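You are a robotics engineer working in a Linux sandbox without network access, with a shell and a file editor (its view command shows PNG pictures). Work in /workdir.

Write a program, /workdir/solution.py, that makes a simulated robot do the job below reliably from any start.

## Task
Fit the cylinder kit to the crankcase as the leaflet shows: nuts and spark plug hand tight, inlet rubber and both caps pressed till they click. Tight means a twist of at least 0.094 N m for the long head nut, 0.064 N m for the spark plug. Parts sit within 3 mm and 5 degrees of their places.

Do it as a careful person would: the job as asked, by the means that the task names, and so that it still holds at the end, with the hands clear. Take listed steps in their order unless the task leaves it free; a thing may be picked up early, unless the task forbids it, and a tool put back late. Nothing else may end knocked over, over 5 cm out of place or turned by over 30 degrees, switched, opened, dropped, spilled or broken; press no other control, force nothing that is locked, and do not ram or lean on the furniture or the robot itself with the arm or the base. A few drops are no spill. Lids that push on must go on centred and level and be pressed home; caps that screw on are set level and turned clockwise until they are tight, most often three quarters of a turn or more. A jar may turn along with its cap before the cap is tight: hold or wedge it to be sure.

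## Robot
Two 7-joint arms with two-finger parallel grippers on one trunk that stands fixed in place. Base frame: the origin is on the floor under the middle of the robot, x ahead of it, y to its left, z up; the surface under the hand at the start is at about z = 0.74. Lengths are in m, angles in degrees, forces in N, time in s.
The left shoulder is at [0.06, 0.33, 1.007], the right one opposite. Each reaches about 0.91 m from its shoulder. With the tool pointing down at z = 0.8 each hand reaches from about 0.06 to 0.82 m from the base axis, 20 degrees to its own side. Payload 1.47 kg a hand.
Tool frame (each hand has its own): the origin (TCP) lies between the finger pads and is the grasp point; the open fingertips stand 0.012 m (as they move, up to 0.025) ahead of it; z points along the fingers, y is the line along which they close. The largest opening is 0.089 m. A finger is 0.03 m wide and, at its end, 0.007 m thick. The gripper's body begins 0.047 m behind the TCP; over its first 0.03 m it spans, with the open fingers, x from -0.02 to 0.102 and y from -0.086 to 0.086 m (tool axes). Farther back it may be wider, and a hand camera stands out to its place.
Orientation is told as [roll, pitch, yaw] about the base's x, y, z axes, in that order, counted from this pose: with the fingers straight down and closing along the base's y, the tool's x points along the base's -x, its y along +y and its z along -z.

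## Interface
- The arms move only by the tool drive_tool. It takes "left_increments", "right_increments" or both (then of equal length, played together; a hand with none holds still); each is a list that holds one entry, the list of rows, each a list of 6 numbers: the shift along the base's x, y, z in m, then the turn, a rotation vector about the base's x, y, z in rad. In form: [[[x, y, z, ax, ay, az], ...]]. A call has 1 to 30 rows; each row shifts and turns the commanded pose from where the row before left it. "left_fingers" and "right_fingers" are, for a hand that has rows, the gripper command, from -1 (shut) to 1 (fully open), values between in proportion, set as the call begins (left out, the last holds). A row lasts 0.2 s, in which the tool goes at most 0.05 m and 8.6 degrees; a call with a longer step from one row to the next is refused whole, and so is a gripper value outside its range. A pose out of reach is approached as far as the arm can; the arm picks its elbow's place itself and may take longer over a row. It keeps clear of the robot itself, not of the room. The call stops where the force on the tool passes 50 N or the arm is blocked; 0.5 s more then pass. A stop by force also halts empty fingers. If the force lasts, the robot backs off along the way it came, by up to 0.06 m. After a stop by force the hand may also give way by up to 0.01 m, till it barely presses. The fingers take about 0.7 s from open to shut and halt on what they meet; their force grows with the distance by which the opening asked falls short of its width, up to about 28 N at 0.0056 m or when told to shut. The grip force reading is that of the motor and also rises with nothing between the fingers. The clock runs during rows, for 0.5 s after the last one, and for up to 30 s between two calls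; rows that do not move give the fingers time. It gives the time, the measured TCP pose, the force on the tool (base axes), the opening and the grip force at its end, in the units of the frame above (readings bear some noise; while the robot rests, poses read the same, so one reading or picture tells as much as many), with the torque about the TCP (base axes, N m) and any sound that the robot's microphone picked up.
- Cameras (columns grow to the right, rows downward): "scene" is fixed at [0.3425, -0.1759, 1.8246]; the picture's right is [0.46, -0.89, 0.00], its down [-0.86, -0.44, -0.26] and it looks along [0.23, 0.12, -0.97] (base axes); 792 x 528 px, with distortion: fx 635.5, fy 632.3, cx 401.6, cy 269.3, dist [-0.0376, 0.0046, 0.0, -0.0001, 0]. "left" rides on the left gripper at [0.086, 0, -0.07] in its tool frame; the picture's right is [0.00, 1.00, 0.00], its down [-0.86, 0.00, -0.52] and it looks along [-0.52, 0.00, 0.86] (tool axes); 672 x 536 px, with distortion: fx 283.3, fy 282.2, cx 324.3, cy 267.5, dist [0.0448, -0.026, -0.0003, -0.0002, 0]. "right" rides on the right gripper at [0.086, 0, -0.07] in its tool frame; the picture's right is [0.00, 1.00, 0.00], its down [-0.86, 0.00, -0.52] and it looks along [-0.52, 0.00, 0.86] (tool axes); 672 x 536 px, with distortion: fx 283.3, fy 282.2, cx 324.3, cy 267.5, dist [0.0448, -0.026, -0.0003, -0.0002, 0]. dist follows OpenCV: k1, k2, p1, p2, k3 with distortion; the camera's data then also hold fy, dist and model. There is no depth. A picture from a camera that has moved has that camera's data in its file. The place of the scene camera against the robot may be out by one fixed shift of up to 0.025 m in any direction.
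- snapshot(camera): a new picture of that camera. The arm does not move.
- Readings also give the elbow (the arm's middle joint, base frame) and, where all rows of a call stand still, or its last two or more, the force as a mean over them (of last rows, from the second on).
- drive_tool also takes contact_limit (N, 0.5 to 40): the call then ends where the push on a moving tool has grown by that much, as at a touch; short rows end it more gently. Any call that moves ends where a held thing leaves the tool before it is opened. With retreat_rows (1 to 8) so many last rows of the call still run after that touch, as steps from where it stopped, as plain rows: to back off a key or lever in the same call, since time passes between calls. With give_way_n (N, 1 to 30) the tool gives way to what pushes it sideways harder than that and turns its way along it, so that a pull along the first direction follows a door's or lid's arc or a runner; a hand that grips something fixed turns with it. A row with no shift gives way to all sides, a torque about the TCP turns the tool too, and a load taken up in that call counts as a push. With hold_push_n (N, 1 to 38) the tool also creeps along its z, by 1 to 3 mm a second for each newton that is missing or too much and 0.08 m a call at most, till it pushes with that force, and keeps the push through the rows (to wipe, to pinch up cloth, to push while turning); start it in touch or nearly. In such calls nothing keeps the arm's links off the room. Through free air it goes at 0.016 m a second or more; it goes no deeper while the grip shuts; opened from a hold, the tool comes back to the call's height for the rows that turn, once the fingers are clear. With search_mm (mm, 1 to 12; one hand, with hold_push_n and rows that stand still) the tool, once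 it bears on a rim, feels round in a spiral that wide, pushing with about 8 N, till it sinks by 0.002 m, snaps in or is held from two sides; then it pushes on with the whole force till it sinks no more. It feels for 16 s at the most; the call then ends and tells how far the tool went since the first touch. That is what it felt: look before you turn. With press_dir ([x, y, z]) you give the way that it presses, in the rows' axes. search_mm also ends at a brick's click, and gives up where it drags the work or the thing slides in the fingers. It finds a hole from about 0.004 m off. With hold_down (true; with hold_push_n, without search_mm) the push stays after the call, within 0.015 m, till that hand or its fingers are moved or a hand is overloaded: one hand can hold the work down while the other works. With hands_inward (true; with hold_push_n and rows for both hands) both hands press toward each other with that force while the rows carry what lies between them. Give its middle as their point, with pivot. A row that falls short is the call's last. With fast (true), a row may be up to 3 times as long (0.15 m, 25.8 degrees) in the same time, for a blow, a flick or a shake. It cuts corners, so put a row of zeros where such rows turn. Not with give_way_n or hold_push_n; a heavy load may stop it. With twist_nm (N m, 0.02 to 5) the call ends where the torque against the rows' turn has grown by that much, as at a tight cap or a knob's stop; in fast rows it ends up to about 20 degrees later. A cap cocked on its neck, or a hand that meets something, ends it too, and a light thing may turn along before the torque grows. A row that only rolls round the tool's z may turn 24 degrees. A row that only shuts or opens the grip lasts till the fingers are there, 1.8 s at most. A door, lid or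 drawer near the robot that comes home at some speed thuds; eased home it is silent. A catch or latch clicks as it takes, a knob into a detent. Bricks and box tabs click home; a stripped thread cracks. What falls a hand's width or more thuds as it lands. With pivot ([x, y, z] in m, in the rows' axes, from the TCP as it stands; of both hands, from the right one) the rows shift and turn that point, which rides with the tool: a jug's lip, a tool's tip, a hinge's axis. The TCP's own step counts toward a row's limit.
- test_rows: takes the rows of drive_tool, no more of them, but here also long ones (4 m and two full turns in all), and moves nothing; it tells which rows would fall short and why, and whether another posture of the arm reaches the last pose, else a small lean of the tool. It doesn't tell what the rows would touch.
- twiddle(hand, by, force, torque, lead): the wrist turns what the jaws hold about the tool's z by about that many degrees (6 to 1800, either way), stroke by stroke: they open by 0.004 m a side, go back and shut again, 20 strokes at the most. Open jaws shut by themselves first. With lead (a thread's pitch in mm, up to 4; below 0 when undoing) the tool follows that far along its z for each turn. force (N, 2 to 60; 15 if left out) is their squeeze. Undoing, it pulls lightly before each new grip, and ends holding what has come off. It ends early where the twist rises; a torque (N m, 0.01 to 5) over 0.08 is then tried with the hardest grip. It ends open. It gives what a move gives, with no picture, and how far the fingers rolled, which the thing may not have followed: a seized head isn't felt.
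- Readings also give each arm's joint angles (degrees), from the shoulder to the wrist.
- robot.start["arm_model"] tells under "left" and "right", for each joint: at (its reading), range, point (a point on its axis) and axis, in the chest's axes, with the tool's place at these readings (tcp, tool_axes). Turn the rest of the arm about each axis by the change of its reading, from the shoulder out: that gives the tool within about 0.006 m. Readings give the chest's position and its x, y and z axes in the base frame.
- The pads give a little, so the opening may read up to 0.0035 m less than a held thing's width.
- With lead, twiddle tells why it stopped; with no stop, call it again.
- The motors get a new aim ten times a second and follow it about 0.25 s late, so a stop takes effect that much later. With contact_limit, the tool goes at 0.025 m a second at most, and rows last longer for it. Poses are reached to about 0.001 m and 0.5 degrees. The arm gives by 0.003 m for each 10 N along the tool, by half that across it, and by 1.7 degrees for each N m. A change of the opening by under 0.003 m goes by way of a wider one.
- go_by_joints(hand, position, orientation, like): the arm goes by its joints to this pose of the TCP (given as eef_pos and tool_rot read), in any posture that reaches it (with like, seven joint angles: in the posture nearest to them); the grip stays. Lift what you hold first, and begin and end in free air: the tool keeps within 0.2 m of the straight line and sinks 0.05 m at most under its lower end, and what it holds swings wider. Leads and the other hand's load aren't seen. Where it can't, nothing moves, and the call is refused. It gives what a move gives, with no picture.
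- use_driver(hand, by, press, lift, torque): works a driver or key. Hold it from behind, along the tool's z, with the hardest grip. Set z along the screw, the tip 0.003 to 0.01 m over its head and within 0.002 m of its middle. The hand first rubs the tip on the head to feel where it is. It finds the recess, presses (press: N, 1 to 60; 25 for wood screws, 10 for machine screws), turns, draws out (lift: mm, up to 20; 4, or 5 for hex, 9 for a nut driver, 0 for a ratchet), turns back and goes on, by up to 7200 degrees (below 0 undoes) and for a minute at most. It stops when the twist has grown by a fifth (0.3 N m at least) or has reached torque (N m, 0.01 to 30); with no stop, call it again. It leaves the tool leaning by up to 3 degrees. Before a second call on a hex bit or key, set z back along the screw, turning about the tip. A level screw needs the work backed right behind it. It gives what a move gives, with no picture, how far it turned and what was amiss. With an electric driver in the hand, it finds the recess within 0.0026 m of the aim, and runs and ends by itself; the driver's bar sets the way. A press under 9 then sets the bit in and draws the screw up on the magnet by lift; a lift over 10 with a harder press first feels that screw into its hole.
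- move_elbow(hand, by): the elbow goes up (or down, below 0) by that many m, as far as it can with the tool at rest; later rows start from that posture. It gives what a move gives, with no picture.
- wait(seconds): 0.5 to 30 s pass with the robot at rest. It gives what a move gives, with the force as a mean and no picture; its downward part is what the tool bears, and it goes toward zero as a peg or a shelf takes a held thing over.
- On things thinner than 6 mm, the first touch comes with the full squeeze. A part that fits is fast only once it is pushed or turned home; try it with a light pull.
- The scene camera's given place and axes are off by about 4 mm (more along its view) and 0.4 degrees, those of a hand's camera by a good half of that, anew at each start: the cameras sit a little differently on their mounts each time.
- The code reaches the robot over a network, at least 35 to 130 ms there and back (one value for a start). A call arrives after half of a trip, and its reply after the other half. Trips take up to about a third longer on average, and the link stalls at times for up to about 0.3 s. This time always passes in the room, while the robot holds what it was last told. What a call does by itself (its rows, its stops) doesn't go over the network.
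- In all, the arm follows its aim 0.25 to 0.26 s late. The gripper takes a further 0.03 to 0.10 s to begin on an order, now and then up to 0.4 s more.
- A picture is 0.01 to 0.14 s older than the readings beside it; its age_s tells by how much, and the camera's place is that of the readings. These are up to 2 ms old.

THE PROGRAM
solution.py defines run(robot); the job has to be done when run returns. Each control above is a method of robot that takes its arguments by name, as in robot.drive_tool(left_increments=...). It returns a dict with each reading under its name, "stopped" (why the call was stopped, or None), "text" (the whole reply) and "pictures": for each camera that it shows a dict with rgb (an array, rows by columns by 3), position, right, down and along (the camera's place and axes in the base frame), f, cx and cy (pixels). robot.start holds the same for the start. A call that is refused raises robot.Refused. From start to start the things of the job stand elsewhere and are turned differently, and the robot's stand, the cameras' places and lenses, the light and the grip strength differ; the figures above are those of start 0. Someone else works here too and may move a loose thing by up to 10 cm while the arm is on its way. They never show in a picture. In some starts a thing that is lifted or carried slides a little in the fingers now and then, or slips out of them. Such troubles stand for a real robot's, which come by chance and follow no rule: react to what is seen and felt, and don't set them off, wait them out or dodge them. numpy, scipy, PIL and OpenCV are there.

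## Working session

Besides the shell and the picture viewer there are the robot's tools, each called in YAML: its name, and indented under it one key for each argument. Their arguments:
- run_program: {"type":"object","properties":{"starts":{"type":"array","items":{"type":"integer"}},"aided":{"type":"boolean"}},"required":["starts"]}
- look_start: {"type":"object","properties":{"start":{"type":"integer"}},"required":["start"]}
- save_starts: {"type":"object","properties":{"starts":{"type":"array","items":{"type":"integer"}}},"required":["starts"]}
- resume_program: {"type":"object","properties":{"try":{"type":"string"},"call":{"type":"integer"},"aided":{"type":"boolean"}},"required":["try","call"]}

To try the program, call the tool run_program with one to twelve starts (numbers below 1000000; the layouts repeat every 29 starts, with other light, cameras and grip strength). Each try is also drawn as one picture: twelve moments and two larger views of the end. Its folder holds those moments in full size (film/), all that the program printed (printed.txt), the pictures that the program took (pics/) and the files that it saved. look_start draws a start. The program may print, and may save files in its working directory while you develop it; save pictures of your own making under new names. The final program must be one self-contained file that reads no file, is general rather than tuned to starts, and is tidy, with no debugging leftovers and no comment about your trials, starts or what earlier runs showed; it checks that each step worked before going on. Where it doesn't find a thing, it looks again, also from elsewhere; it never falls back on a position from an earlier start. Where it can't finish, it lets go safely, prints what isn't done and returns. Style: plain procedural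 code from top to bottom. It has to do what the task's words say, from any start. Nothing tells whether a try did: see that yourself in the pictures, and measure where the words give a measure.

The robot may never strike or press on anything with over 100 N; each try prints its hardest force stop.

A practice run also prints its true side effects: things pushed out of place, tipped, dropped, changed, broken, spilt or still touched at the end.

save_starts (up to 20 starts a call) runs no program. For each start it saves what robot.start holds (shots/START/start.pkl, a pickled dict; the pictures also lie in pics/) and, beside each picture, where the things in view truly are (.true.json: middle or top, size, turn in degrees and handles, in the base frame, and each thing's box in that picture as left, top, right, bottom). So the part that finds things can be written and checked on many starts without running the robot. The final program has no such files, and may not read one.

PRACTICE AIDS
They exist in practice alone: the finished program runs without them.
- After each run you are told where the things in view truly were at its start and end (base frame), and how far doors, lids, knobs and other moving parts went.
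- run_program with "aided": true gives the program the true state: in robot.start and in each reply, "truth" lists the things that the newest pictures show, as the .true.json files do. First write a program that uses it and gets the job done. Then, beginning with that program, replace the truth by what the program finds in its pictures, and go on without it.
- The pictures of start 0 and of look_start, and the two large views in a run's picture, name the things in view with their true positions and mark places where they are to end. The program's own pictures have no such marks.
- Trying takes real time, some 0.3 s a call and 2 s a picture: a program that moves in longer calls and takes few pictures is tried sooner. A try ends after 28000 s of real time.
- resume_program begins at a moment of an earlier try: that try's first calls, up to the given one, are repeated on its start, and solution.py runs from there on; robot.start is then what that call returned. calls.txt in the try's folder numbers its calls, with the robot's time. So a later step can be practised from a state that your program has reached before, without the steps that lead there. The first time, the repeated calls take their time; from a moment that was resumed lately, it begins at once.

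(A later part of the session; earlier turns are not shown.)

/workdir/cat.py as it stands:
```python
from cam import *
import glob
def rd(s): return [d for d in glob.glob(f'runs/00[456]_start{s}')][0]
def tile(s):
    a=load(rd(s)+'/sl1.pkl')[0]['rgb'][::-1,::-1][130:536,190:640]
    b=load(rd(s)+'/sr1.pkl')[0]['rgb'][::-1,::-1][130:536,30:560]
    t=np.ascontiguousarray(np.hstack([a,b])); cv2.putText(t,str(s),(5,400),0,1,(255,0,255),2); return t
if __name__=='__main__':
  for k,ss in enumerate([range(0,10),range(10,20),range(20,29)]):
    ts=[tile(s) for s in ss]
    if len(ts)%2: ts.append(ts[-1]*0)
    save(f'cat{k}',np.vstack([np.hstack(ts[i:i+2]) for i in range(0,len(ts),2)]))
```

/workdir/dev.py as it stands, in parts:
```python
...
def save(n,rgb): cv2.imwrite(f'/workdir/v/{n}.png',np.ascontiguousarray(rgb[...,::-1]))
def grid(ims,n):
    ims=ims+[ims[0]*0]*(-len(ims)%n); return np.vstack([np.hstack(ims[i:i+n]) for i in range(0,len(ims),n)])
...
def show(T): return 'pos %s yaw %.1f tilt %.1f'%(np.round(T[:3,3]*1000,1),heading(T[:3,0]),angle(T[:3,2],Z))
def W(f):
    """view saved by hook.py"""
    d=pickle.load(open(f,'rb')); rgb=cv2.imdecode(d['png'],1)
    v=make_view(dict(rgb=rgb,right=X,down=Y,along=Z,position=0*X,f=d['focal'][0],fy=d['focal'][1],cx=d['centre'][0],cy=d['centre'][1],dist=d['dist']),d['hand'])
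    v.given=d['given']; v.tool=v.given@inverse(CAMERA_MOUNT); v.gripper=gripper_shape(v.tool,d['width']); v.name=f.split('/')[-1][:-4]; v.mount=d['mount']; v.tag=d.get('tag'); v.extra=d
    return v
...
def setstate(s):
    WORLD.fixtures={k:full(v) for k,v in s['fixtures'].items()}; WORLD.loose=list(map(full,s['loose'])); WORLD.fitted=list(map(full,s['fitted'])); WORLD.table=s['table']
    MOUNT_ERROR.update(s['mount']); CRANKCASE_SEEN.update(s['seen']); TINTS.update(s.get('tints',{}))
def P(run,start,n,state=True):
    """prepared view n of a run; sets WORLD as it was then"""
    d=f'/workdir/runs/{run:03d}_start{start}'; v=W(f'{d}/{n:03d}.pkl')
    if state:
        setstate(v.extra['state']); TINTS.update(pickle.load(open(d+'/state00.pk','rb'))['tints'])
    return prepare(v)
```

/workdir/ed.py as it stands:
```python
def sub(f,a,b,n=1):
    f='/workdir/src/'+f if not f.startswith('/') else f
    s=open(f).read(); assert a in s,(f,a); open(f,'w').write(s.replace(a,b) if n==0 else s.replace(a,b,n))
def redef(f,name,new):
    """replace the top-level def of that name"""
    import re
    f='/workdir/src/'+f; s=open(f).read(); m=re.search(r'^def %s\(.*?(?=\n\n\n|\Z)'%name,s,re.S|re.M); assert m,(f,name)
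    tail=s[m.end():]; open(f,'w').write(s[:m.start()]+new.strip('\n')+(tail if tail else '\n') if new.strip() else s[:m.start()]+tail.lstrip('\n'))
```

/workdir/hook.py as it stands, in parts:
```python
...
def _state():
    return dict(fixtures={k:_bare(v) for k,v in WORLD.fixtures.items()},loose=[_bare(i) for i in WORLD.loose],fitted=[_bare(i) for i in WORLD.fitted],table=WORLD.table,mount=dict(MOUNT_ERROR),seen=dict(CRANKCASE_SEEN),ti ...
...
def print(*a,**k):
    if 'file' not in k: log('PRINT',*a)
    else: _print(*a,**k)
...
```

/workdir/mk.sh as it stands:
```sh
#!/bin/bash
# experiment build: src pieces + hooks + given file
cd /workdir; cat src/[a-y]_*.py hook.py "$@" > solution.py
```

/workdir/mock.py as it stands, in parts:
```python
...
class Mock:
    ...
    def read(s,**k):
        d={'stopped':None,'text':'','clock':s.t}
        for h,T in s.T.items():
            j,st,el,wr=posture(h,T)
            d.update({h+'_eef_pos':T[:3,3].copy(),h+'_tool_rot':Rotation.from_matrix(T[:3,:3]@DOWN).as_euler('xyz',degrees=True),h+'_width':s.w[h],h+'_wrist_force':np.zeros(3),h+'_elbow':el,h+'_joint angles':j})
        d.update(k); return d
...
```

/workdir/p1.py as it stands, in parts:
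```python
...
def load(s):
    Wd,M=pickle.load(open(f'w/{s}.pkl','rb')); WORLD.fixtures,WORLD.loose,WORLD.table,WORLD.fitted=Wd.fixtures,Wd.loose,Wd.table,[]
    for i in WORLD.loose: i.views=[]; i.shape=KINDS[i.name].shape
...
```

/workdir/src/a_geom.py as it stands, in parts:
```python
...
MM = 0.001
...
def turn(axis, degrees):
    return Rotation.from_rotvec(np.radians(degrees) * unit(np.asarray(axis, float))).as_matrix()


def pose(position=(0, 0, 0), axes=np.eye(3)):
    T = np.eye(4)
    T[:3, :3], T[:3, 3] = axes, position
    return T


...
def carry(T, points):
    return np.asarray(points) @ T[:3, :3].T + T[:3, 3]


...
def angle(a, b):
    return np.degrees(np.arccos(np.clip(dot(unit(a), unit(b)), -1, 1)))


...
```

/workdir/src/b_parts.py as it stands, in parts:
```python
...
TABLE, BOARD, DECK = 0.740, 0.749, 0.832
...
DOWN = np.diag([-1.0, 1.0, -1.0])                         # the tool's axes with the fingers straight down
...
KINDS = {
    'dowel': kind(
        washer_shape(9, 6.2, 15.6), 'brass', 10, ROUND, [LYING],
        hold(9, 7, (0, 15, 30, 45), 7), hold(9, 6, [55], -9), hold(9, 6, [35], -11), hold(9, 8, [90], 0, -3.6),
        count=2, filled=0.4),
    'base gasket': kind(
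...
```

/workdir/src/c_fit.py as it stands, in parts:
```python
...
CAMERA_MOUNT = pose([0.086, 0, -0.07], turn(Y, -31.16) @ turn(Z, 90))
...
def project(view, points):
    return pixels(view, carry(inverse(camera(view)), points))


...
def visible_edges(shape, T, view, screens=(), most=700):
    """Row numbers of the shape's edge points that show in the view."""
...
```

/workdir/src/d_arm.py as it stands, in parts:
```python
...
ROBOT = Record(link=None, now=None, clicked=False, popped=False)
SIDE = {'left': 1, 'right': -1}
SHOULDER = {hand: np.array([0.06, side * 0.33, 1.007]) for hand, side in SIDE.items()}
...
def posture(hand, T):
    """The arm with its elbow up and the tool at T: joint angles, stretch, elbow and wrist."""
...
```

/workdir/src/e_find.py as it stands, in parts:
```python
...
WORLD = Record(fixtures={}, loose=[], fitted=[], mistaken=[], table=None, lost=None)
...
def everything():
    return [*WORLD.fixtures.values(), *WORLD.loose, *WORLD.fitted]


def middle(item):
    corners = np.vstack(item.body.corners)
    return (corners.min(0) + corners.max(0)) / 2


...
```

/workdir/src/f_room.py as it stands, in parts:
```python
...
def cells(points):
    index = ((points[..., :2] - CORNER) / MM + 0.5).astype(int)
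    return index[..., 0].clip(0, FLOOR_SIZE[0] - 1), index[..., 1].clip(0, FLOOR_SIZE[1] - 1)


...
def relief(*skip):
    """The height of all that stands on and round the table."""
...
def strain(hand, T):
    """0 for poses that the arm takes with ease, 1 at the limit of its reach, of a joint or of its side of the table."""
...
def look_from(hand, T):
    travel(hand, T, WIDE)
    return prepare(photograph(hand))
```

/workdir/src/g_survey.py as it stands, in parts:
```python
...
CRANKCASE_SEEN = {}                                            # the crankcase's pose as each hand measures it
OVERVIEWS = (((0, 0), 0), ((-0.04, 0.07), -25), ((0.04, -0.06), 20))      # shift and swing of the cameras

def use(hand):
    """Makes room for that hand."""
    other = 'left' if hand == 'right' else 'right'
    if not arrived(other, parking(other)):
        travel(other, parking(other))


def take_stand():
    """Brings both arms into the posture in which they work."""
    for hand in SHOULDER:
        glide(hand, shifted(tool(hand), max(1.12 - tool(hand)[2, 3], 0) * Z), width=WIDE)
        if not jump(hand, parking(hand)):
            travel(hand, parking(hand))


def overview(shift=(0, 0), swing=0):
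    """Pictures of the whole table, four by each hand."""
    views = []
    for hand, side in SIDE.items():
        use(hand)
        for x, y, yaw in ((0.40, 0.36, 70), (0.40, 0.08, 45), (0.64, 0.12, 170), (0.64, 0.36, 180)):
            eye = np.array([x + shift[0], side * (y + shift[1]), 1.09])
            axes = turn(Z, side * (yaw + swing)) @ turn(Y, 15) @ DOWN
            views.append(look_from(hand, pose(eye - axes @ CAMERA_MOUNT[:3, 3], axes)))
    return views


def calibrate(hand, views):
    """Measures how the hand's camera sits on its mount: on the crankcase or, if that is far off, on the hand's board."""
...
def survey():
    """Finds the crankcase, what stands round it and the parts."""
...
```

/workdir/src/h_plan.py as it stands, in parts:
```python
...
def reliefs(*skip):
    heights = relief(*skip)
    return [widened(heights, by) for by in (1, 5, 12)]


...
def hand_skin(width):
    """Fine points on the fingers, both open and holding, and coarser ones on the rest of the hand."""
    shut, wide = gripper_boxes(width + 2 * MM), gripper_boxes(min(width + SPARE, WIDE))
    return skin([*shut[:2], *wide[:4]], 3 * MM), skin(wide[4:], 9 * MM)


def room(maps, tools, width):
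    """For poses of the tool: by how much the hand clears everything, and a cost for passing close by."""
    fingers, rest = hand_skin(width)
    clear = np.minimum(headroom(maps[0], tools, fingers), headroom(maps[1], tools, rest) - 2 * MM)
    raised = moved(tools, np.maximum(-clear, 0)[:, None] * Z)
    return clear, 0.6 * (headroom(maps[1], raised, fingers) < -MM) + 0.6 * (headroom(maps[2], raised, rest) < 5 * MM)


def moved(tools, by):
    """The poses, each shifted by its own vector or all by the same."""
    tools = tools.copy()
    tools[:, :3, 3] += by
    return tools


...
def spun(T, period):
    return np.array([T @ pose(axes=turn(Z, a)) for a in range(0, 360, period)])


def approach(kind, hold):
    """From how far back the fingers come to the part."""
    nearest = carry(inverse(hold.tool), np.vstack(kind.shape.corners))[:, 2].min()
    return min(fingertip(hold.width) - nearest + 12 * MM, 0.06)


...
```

View /workdir/runs/025_start59/film.png

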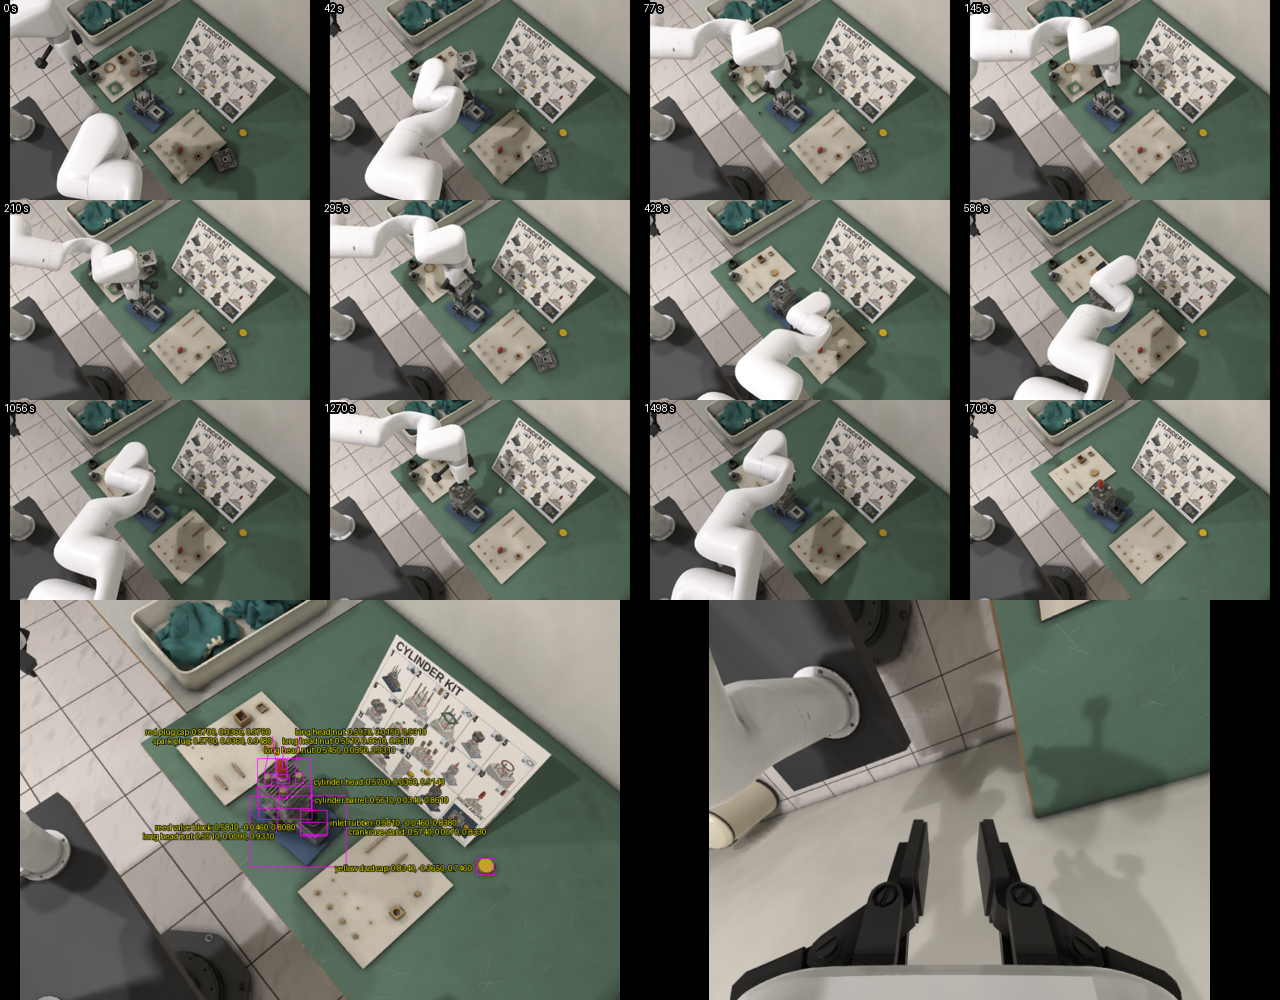

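```bash
cd /workdir && export OMP_NUM_THREADS=1 OPENBLAS_NUM_THREADS=1 && cat > p2.py <<'EOF'
# why can't a part be taken?  python3 p2.py statefile name
from dev import *
def why(item):
    kind=KINDS[item.name]; maps=reliefs(item); poses=spun(item.T,kind.symmetry)
    print(item.name,show(item.T),'score %.2f'%item.score)
    rows=[]
    for hand in SHOULDER:
        for i,h in enumerate(kind.holds):
            tools=poses@h.tool; before=[moved(tools,-s*approach(kind,h)*tools[:,:3,2]) for s in (.5,1)]
            st=np.max([strain(hand,T) for T in (tools,before[1],moved(tools,.025*Z))],0)
            clear=np.min([room(maps,T,h.width)[0] for T in (tools,*before)],0)/MM
            bad=np.maximum(st-1,0)*20+np.maximum(-clear,0)+100*(np.abs(tools[:,2,1])>=.45); k=bad.argmin()
            rows.append((bad[k],'%s hold %d tilt %.0f strain %.2f clear %.1f'%(hand,i,angle(tools[k,:3,2],-Z),st[k],clear[k]),tools[k],h))
    rows.sort(key=lambda r:r[0])
    for r in rows[:4]: print('   ',r[1])
    return rows[0]
def plan_picture(item,T,h,size=0.3):
    H=relief(); c=middle(item); i,j=cells(c); n=int(size/2/MM); H=np.pad(H,n,mode='edge')[i:i+2*n,j:j+2*n]
    im=cv2.applyColorMap(np.uint8(np.clip((H-TABLE)/0.08,0,1)**.5*255),cv2.COLORMAP_VIRIDIS)[...,::-1].copy(); maps=reliefs(item)
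    for pts,m in zip(hand_skin(h.width),maps):
        w=carry(T,pts); hit=w[:,2]<m[cells(w)]
        for p,b in sorted(zip(w,hit),key=lambda x:x[1]):
            a=((p-c)/MM+n).astype(int)
            if 0<=a[0]<2*n and 0<=a[1]<2*n: im[a[0],a[1]]=(255,0,0) if b else (255,255,255)
    return cv2.resize(im[::-1,::-1],(450,450),interpolation=cv2.INTER_NEAREST)
if __name__=='__main__':
    ims=[]
    for f,name in zip(sys.argv[1::2],sys.argv[2::2]):
        setstate(pickle.load(open(f,'rb')))
        for it in WORLD.loose:
            if it.name==name:
                r=why(it); ims.append(plan_picture(it,r[2],r[3]))
    save('a',grid(ims,3))
EOF
python3 p2.py runs/025_start59/state18.pk "inlet cap" runs/025_start61/state05.pk head runs/025_start62/state01.pk dowel runs/025_start66/state13.pk nut
```

```text
inlet cap pos [ 834.4 -365.2  740. ] yaw 3.6 tilt 1.2 score 0.82
    right hold 4 tilt 31 strain 0.52 clear -29.4
    right hold 3 tilt 31 strain 1.40 clear -29.4
    right hold 2 tilt 16 strain 1.09 clear -44.1
    right hold 1 tilt 16 strain 1.60 clear -39.2
head pos [879.7 -77.  755.5] yaw 85.5 tilt 13.5 score 0.21
    right hold 3 tilt 39 strain 2.00 clear 25.3
    right hold 4 tilt 39 strain 2.00 clear 25.3
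    left hold 3 tilt 39 strain 2.87 clear 25.3
    left hold 4 tilt 39 strain 2.87 clear 25.3
dowel pos [455.  304.1 739.9] yaw -0.1 tilt 1.5 score 0.51
    left hold 2 tilt 16 strain 0.98 clear -0.9
    left hold 3 tilt 16 strain 0.98 clear -0.9
    left hold 5 tilt 31 strain 1.08 clear 0.5
    left hold 4 tilt 31 strain 1.08 clear 0.5
nut pos [ 508.  -152.8  756. ] yaw 122.9 tilt 91.0 score 0.27
    left hold 12 tilt 3 strain 0.29 clear -3.9
    left hold 13 tilt 3 strain 0.29 clear -3.9
    right hold 13 tilt 3 strain 0.00 clear -3.9
    right hold 12 tilt 3 strain 1.69 clear -3.9
```

View /workdir/v/a.png

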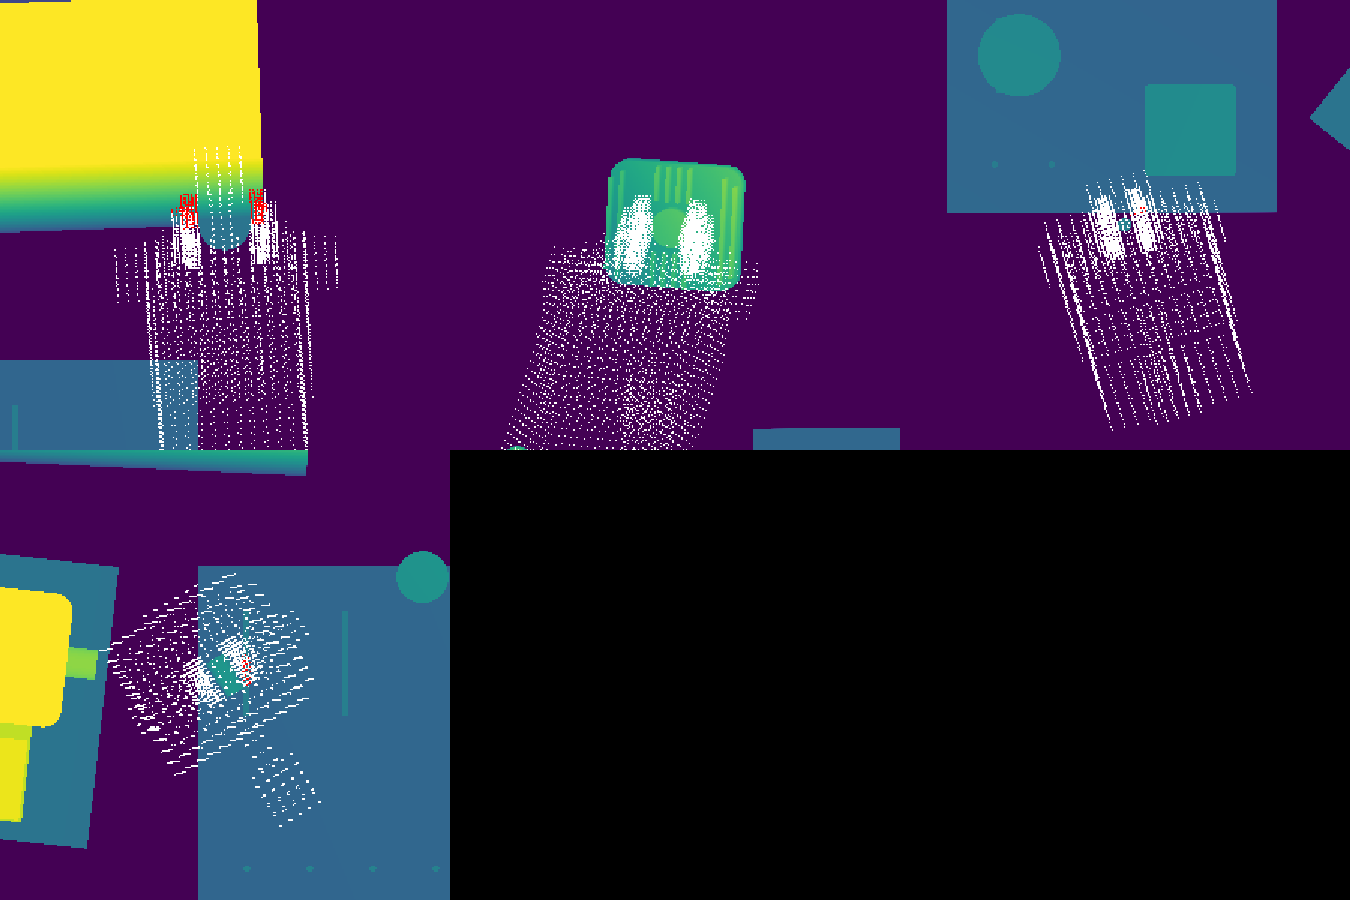

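```bash
cd /workdir && export OMP_NUM_THREADS=1 OPENBLAS_NUM_THREADS=1 && cat > v1.py <<'EOF'
# python3 v1.py run start views... : whole pictures with the world model drawn in
from dev import *
def whole(v,scale=1,gain=1.3,items=None):
    im=np.clip(255*(v.rgb/255)**(1/gain),0,255).astype(np.uint8)[::-1,::-1].copy(); h,w=im.shape[:2]
    for it in items or everything():
        e=it.shape.edges[visible_edges(it.shape,it.T,v,most=1500)]
        for p in project(v,carry(it.T,e[:,:3])) if len(e) else []:
            im[int(h-1-p[1]+.5),int(w-1-p[0]+.5)]=(255,0,255) if it.name in WORLD.fixtures else (0,255,255)
    cv2.putText(im,v.name,(5,15),0,0.5,(255,255,0),1)
    return cv2.resize(im,None,fx=scale,fy=scale,interpolation=cv2.INTER_AREA)
if __name__=='__main__':
    run,start=map(int,sys.argv[1:3]); ns=list(map(int,sys.argv[3:])); vs=[P(run,start,n) for n in ns]
    if ns[-1]<17: setstate(pickle.load(open(f'runs/{run:03d}_start{start}/state00.pk','rb')))
    save('a',grid([whole(v,1 if len(vs)<5 else .7) for v in vs],2 if len(vs)<5 else 3))
EOF
python3 v1.py 25 61 1 2 3 4 5 6 7 8
```

```text
(no output)
```

View /workdir/v/a.png

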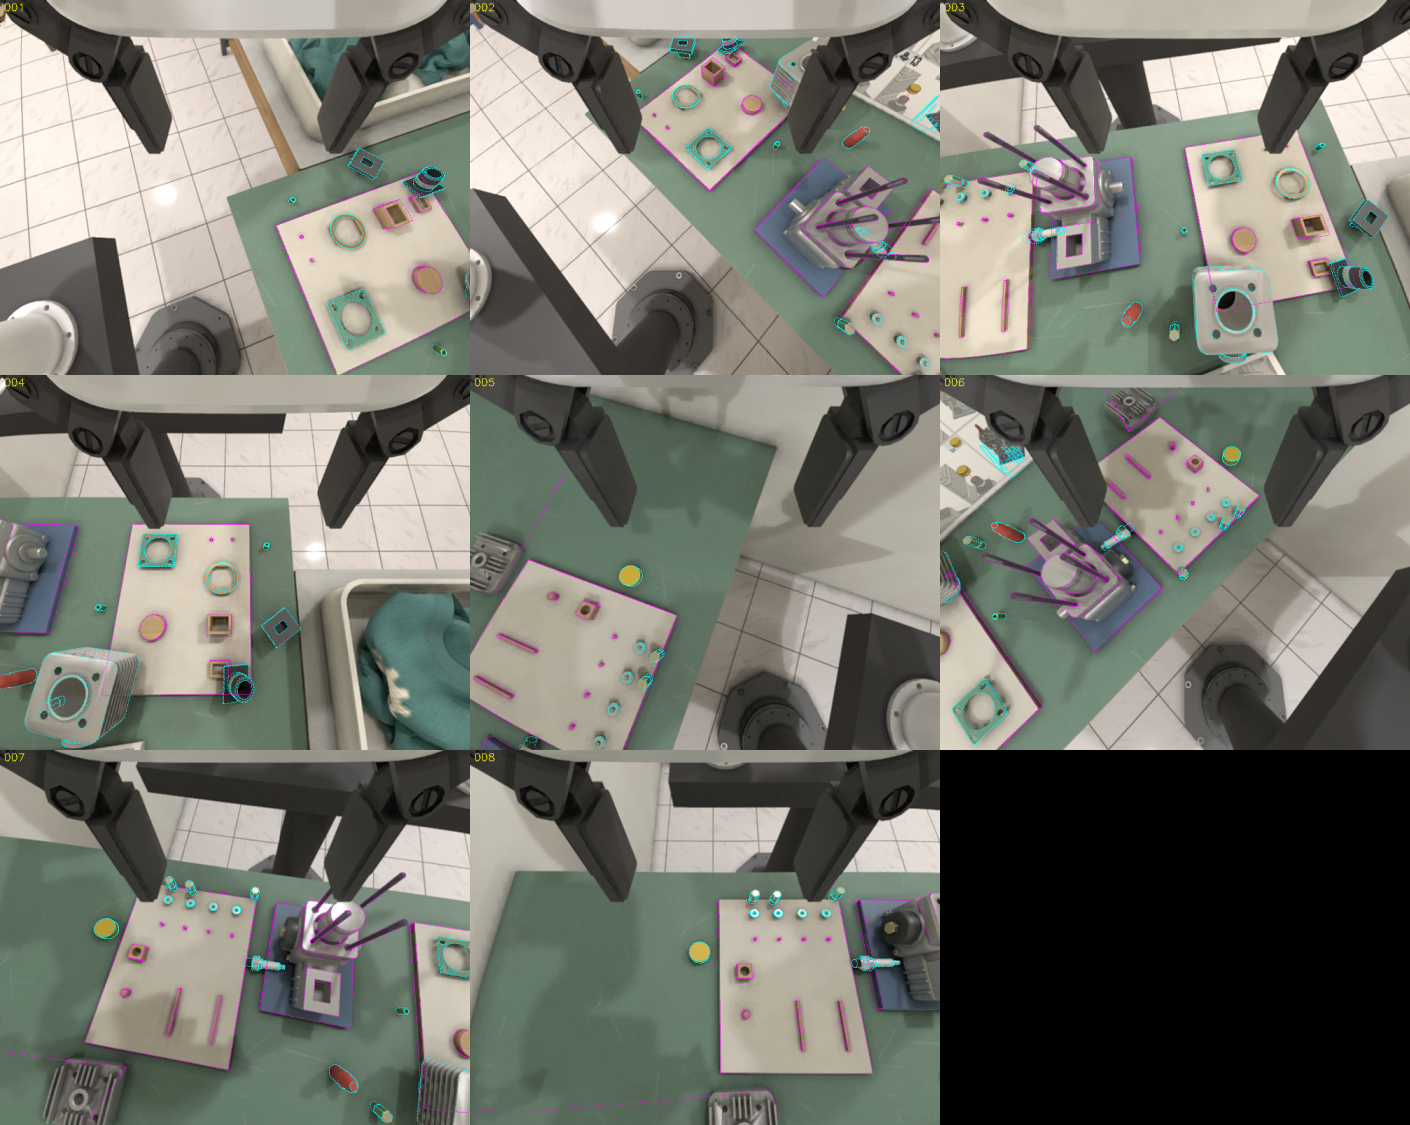

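```bash
cd /workdir && export OMP_NUM_THREADS=1 OPENBLAS_NUM_THREADS=1 && ls shots/0 shots/0/pics; python3 - <<'EOF'
from dev import *
ims=[]
for s in range(29):
    d=pickle.load(open(f'shots/{s}/start.pkl','rb')); p=d['pictures']['scene']
    im=cv2.resize(p['rgb'],(264,176),interpolation=cv2.INTER_AREA); cv2.putText(im,str(s),(3,14),0,.5,(255,255,0),1); ims.append(im)
    if s<8: print(s,np.round(p['position'],2),np.round(p['along'],2),p['rgb'].shape,p['f'])
save('a',grid(ims,5))
EOF
cat truthlib.py; python3 - <<'EOF'
import json,glob
print(open(glob.glob('/workdir/shots/3/**/*scene.true.json',recursive=True)[0]).read()[:600])
EOF
```

```text
shots/0:
pics
start.pkl

shots/0/pics:
000_left.json
000_left.png
000_left.true.json
000_right.json
000_right.png
000_right.true.json
000_scene.json
000_scene.png
000_scene.true.json
0 [ 0.34 -0.18  1.82] [ 0.23  0.12 -0.97] (528, 792, 3) 635.5
1 [0.35 0.22 1.83] [ 0.15 -0.23 -0.96] (528, 792, 3) 554.2
2 [0.32 0.87 1.47] [ 0.19 -0.71 -0.68] (528, 792, 3) 600.9
3 [0.31 0.24 1.78] [ 0.22 -0.25 -0.94] (528, 792, 3) 602.4
4 [0.25 0.19 1.81] [ 0.26 -0.19 -0.95] (528, 792, 3) 564.0
5 [0.36 0.21 1.79] [ 0.2  -0.18 -0.96] (528, 792, 3) 674.2
6 [0.09 0.94 1.19] [ 0.41 -0.84 -0.36] (528, 792, 3) 688.5
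7 [0.35 0.25 1.82] [ 0.2  -0.18 -0.96] (528, 792, 3) 562.5
from dev import *
from cat import rd
import json
NAMES={'crankcase stand':'crankcase','hollow dowel':'dowel','green base gasket':'base gasket','cylinder barrel':'barrel','copper head gasket':'head gasket','cylinder head':'head','head washer':'washer','reed valve block':'reed block','long head nut':'nut'}
OFF={'crankcase':(28,0,1),'dowel':(0,0,8),'base gasket':(0,0,.75),'barrel':(0,-9.5,27),'head gasket':(0,0,.75),'head':(0,0,13),'washer':(0,0,.8),'reed block':(0,0,-8.5),'nut':(0,0,13.3)}
def truth(s):
    out=[]
    for t in json.load(open(f'/workdir/shots/{s}/pics/000_scene.true.json'))['things']:
        n=NAMES.get(t['name'])
        if n:
            R=turn(Z,t['yaw']); out.append(Record(name=n,T=pose(np.array(t['centre'])-R@np.array(OFF[n])*MM,R),tilt=t['tilt'],centre=np.array(t['centre'])))
    return out
def survey(s): return [V('/workdir/'+rd(s)+'/'+n+'.pkl') for n in ['sl0','sl1','sr0','sr1','sr2','sr3']]
{"time_s": 0.0, "things": [{"name": "crankcase stand", "centre": [0.56, -0.023, 0.833], "size": [0.19, 0.14, 0.186], "yaw": -1.0, "tilt": 0, "foot_top_z": [0.74, 0.926], "box": [350, 206, 456, 297]}, {"name": "hollow dowel", "centre": [0.507, 0.403, 0.748], "size": [0.009, 0.009, 0.016], "yaw": -143.0, "tilt": 0, "foot_top_z": [0.74, 0.756], "box": [238, 466, 246, 471]}, {"name": "hollow dowel", "centre": [0.617, 0.125, 0.748], "size": [0.009, 0.009, 0.016], "yaw": 124.0, "tilt": 0, "foot_top_z": [0.74, 0.756], "box": [309, 300, 315, 306]}, {"name": "green base gasket", "centre": [0.518, 0.21,
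```

View /workdir/v/a.png

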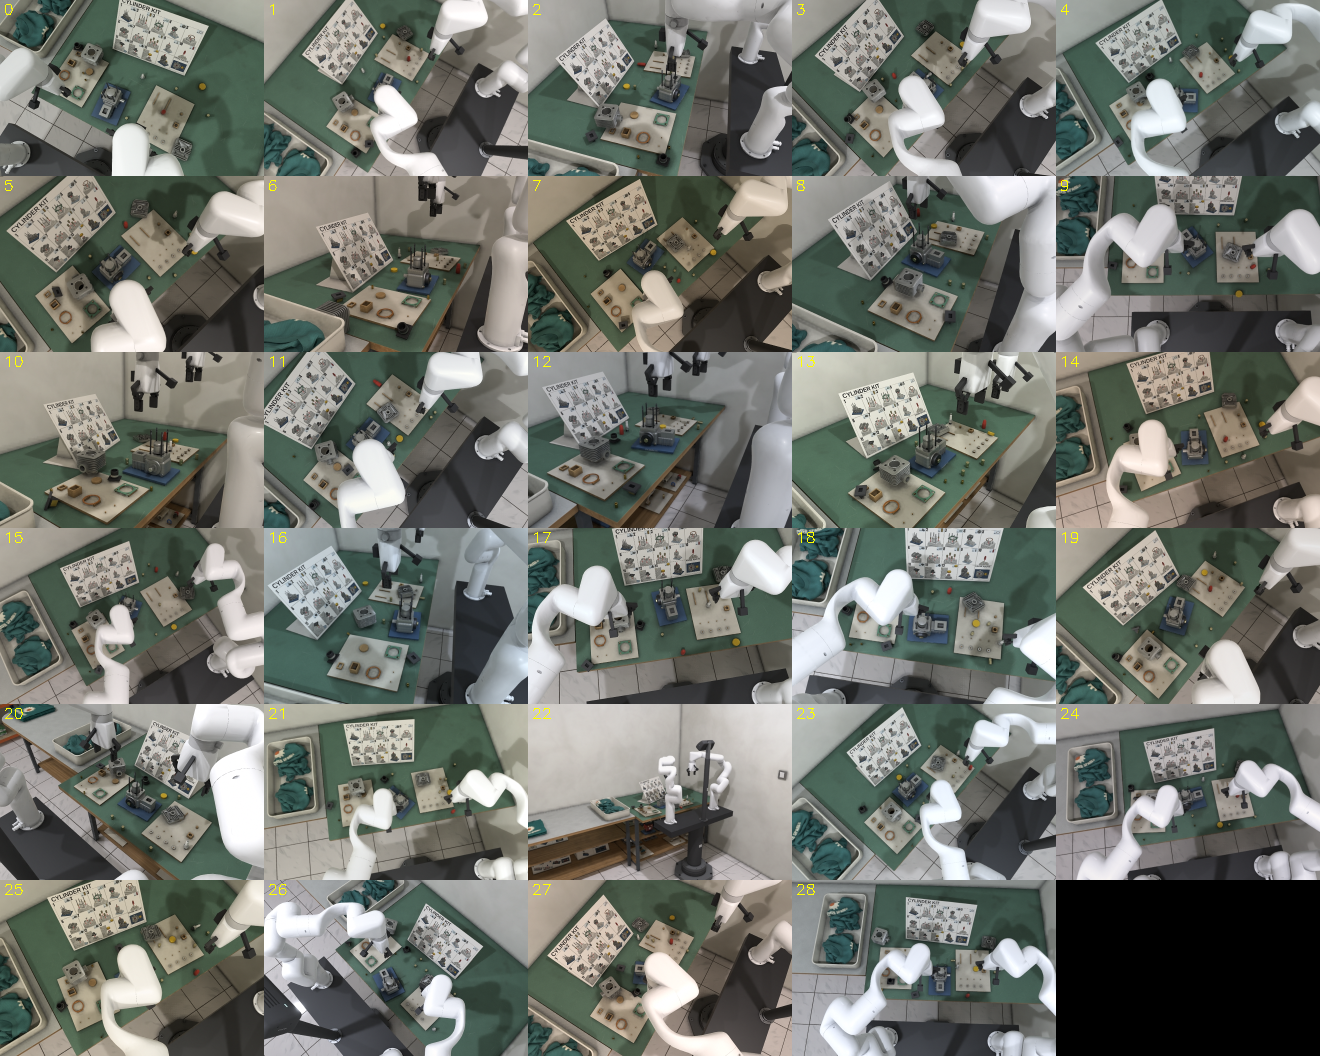

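```bash
cd /workdir && export OMP_NUM_THREADS=1 OPENBLAS_NUM_THREADS=1 && python3 v1.py 25 66 100 101 102 104; ls runs/025_start66/film
```

```text
00_0s.png
01_41s.png
02_74s.png
03_125s.png
04_183s.png
05_255s.png
06_355s.png
07_490s.png
08_677s.png
09_867s.png
10_1098s.png
11_1267s.png
```

View /workdir/v/a.png

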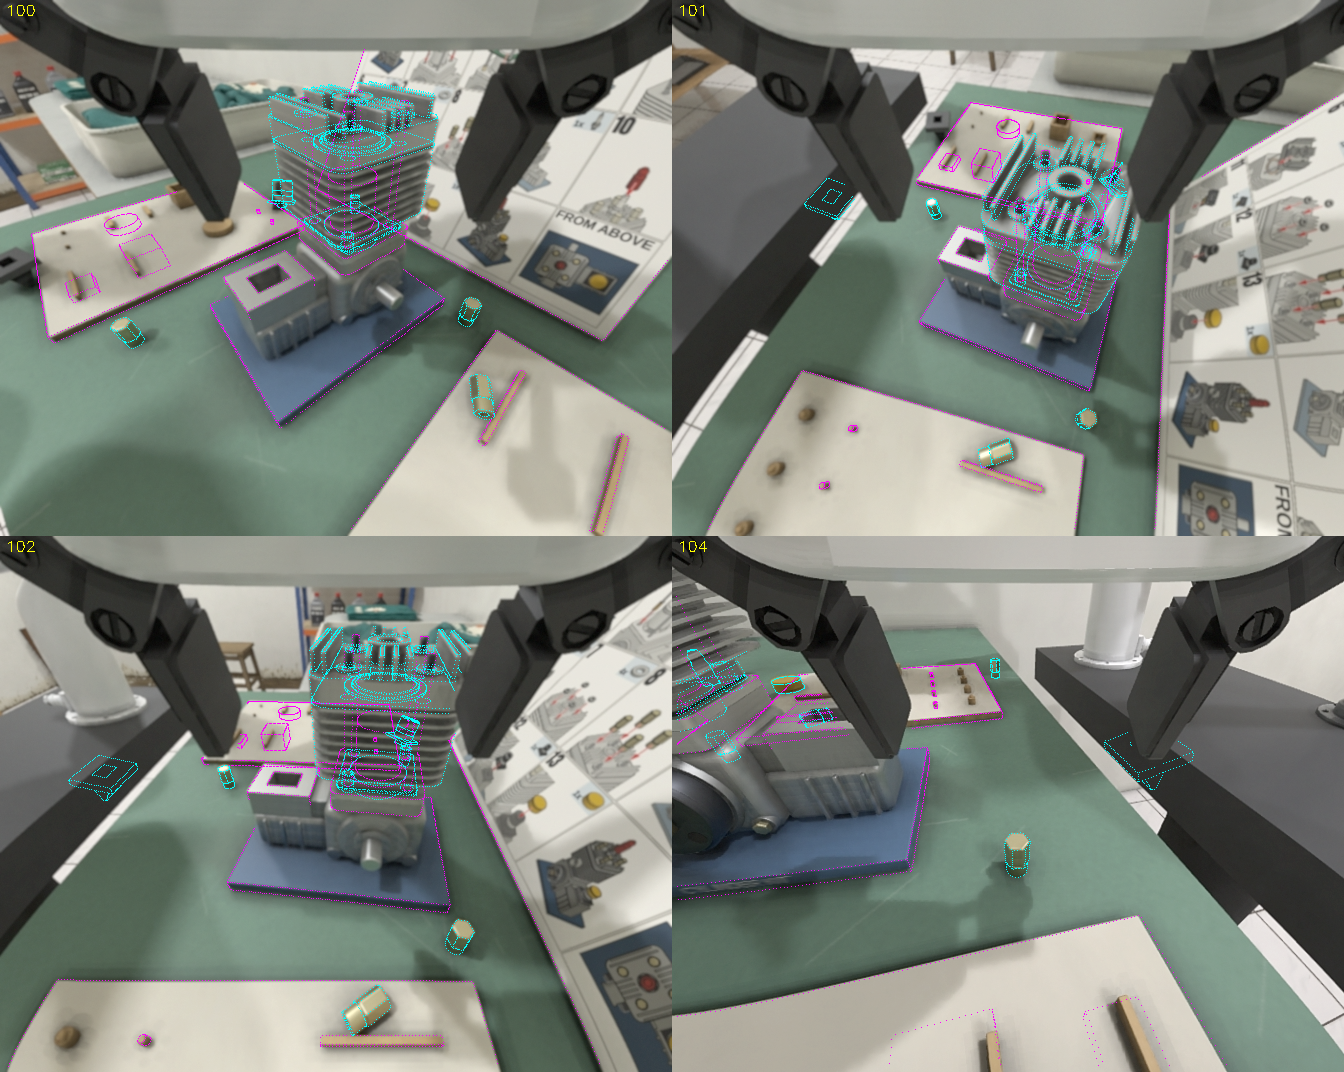

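View /workdir/runs/025_start66/film.png

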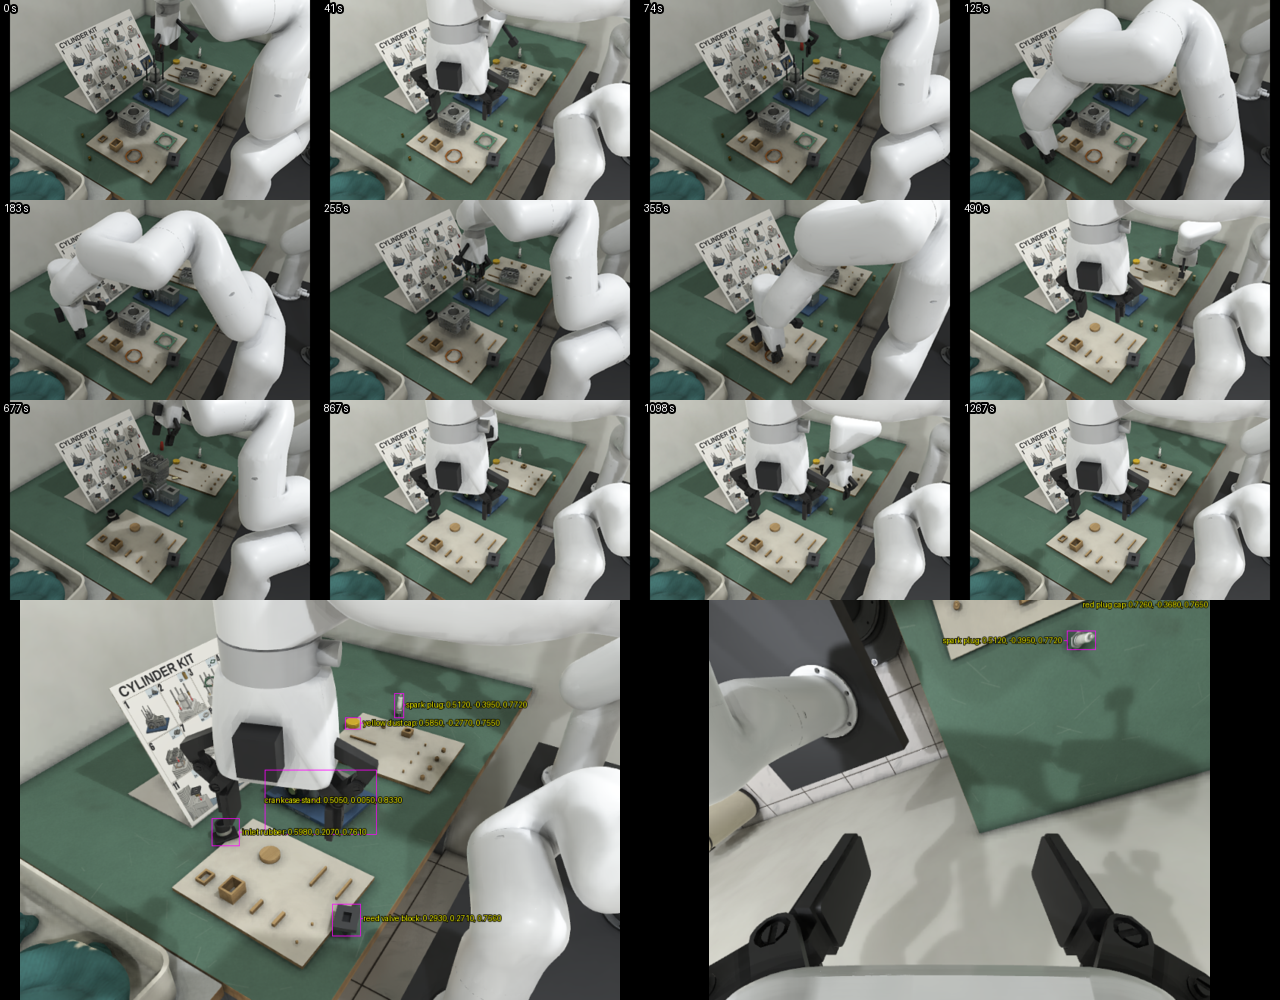

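```bash
cd /workdir && export OMP_NUM_THREADS=1 OPENBLAS_NUM_THREADS=1
python3 - <<'EOF'
from ed import *
sub('g_survey.py','OVERVIEWS = (((0, 0), 0), ((-0.04, 0.07), -25), ((0.04, -0.06), 20))      # shift and swing of the cameras',
'''OUTLOOKS = ((0.40, 0.36, 70, 15), (0.40, 0.08, 45, 15), (0.56, 0.06, 35, -10), (0.64, 0.12, 170, 15),
            (0.64, 0.36, 180, 15), (0.56, 0.36, -55, -10))     # place, yaw and lean of the left camera
OVERVIEWS = (((0, 0), 0), ((-0.04, 0.07), -15), ((0.03, -0.05), 15))      # shift and swing of the cameras''')
redef('g_survey.py','overview','''
def overview(shift=(0, 0), swing=0):
    """Pictures of the whole table, by each hand of its own half."""
    views = []
    for hand, side in SIDE.items():
        use(hand)
        for x, y, yaw, lean in OUTLOOKS:
            eye = np.array([x + shift[0], side * (y + shift[1]), 1.09])
            axes = turn(Z, side * (yaw + swing)) @ turn(Y, lean) @ DOWN
            with suppress(Trouble):
                views.append(look_from(hand, pose(eye - axes @ CAMERA_MOUNT[:3, 3], axes)))
    return views
''')
EOF
python3 - <<'EOF'
from dev import *
for shift,swing in OVERVIEWS:
  for x,y,yaw,lean in OUTLOOKS:
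    eye=np.array([x+shift[0],y+shift[1],1.09]); axes=turn(Z,yaw+swing)@turn(Y,lean)@DOWN; T=pose(eye-axes@CAMERA_MOUNT[:3,3],axes)
    print(T[:3,3].round(2),'strain %.2f'%strain('left',T),posture('left',T)[0].round(),posture('left',T)[1].round(3))
EOF
```

```text
[0.42 0.42 1.  ] strain 0.31 [ -21.  -12.    0.  123.   11.   79. -134.] 0.418
[0.45 0.13 1.  ] strain 0.00 [  21.   -3.    0.  115.   14.   75. -119.] 0.454
[0.64 0.12 1.04] strain 0.00 [  23.   24.    0.   75.   -9.   75. -120.] 0.583
[0.58 0.13 1.  ] strain 0.00 [ 22.   4.   0. 111.  -4.  50.  14.] 0.468
[0.58 0.36 1.  ] strain 0.00 [ -4.  -3.   0. 119.   1.  49.  -4.] 0.434
[0.62 0.28 1.04] strain 0.00 [  2.  10.   0.  95.   9.  69. 124.] 0.527
[0.4  0.48 1.  ] strain 1.01 [ -29.   -9.    0.  120.    7.   83. -155.] 0.432
[0.42 0.18 1.  ] strain 0.40 [  16.   -9.    0.  120.   11.   80. -137.] 0.43
[0.61 0.16 1.04] strain 0.45 [  19.   13.    0.   92.   -7.   68. -139.] 0.535
[0.54 0.22 1.  ] strain 0.00 [ 12.  -7.   0. 123.   4.  49. -16.] 0.417
[0.54 0.45 1.  ] strain 0.00 [-17.  -6.   0. 122.  10.  52. -37.] 0.422
[0.55 0.34 1.04] strain 0.00 [ -5.   0.   0. 106.  10.  71. 102.] 0.487
[0.44 0.37 1.  ] strain 0.00 [ -15.  -15.    0.  127.   15.   74. -115.] 0.401
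[0.46 0.09 1.  ] strain 0.00 [  24.   -0.    0.  112.   16.   70. -101.] 0.462
[0.65 0.08 1.04] strain 0.36 [  26.   34.    0.   60.  -10.   84. -103.] 0.616
[0.61 0.06 1.  ] strain 0.00 [ 29.  16.   0.  95. -10.  57.  38.] 0.525
[0.61 0.29 1.  ] strain 0.00 [  6.   4.   0. 111.  -7.  51.  24.] 0.467
[0.66 0.25 1.04] strain 0.64 [  6.  20.   0.  83.   6.  70. 144.] 0.563
```

```bash
cd /workdir && cat > x8.py <<'EOF'

find_parts=lambda views: None
def run(robot):
    ROBOT.link, ROBOT.now = robot, robot.start
    take_stand(); survey(); pickle.dump(_state(),open('state00.pk','wb'))
EOF
./mk.sh x8.py
```

```text
(no output)
```

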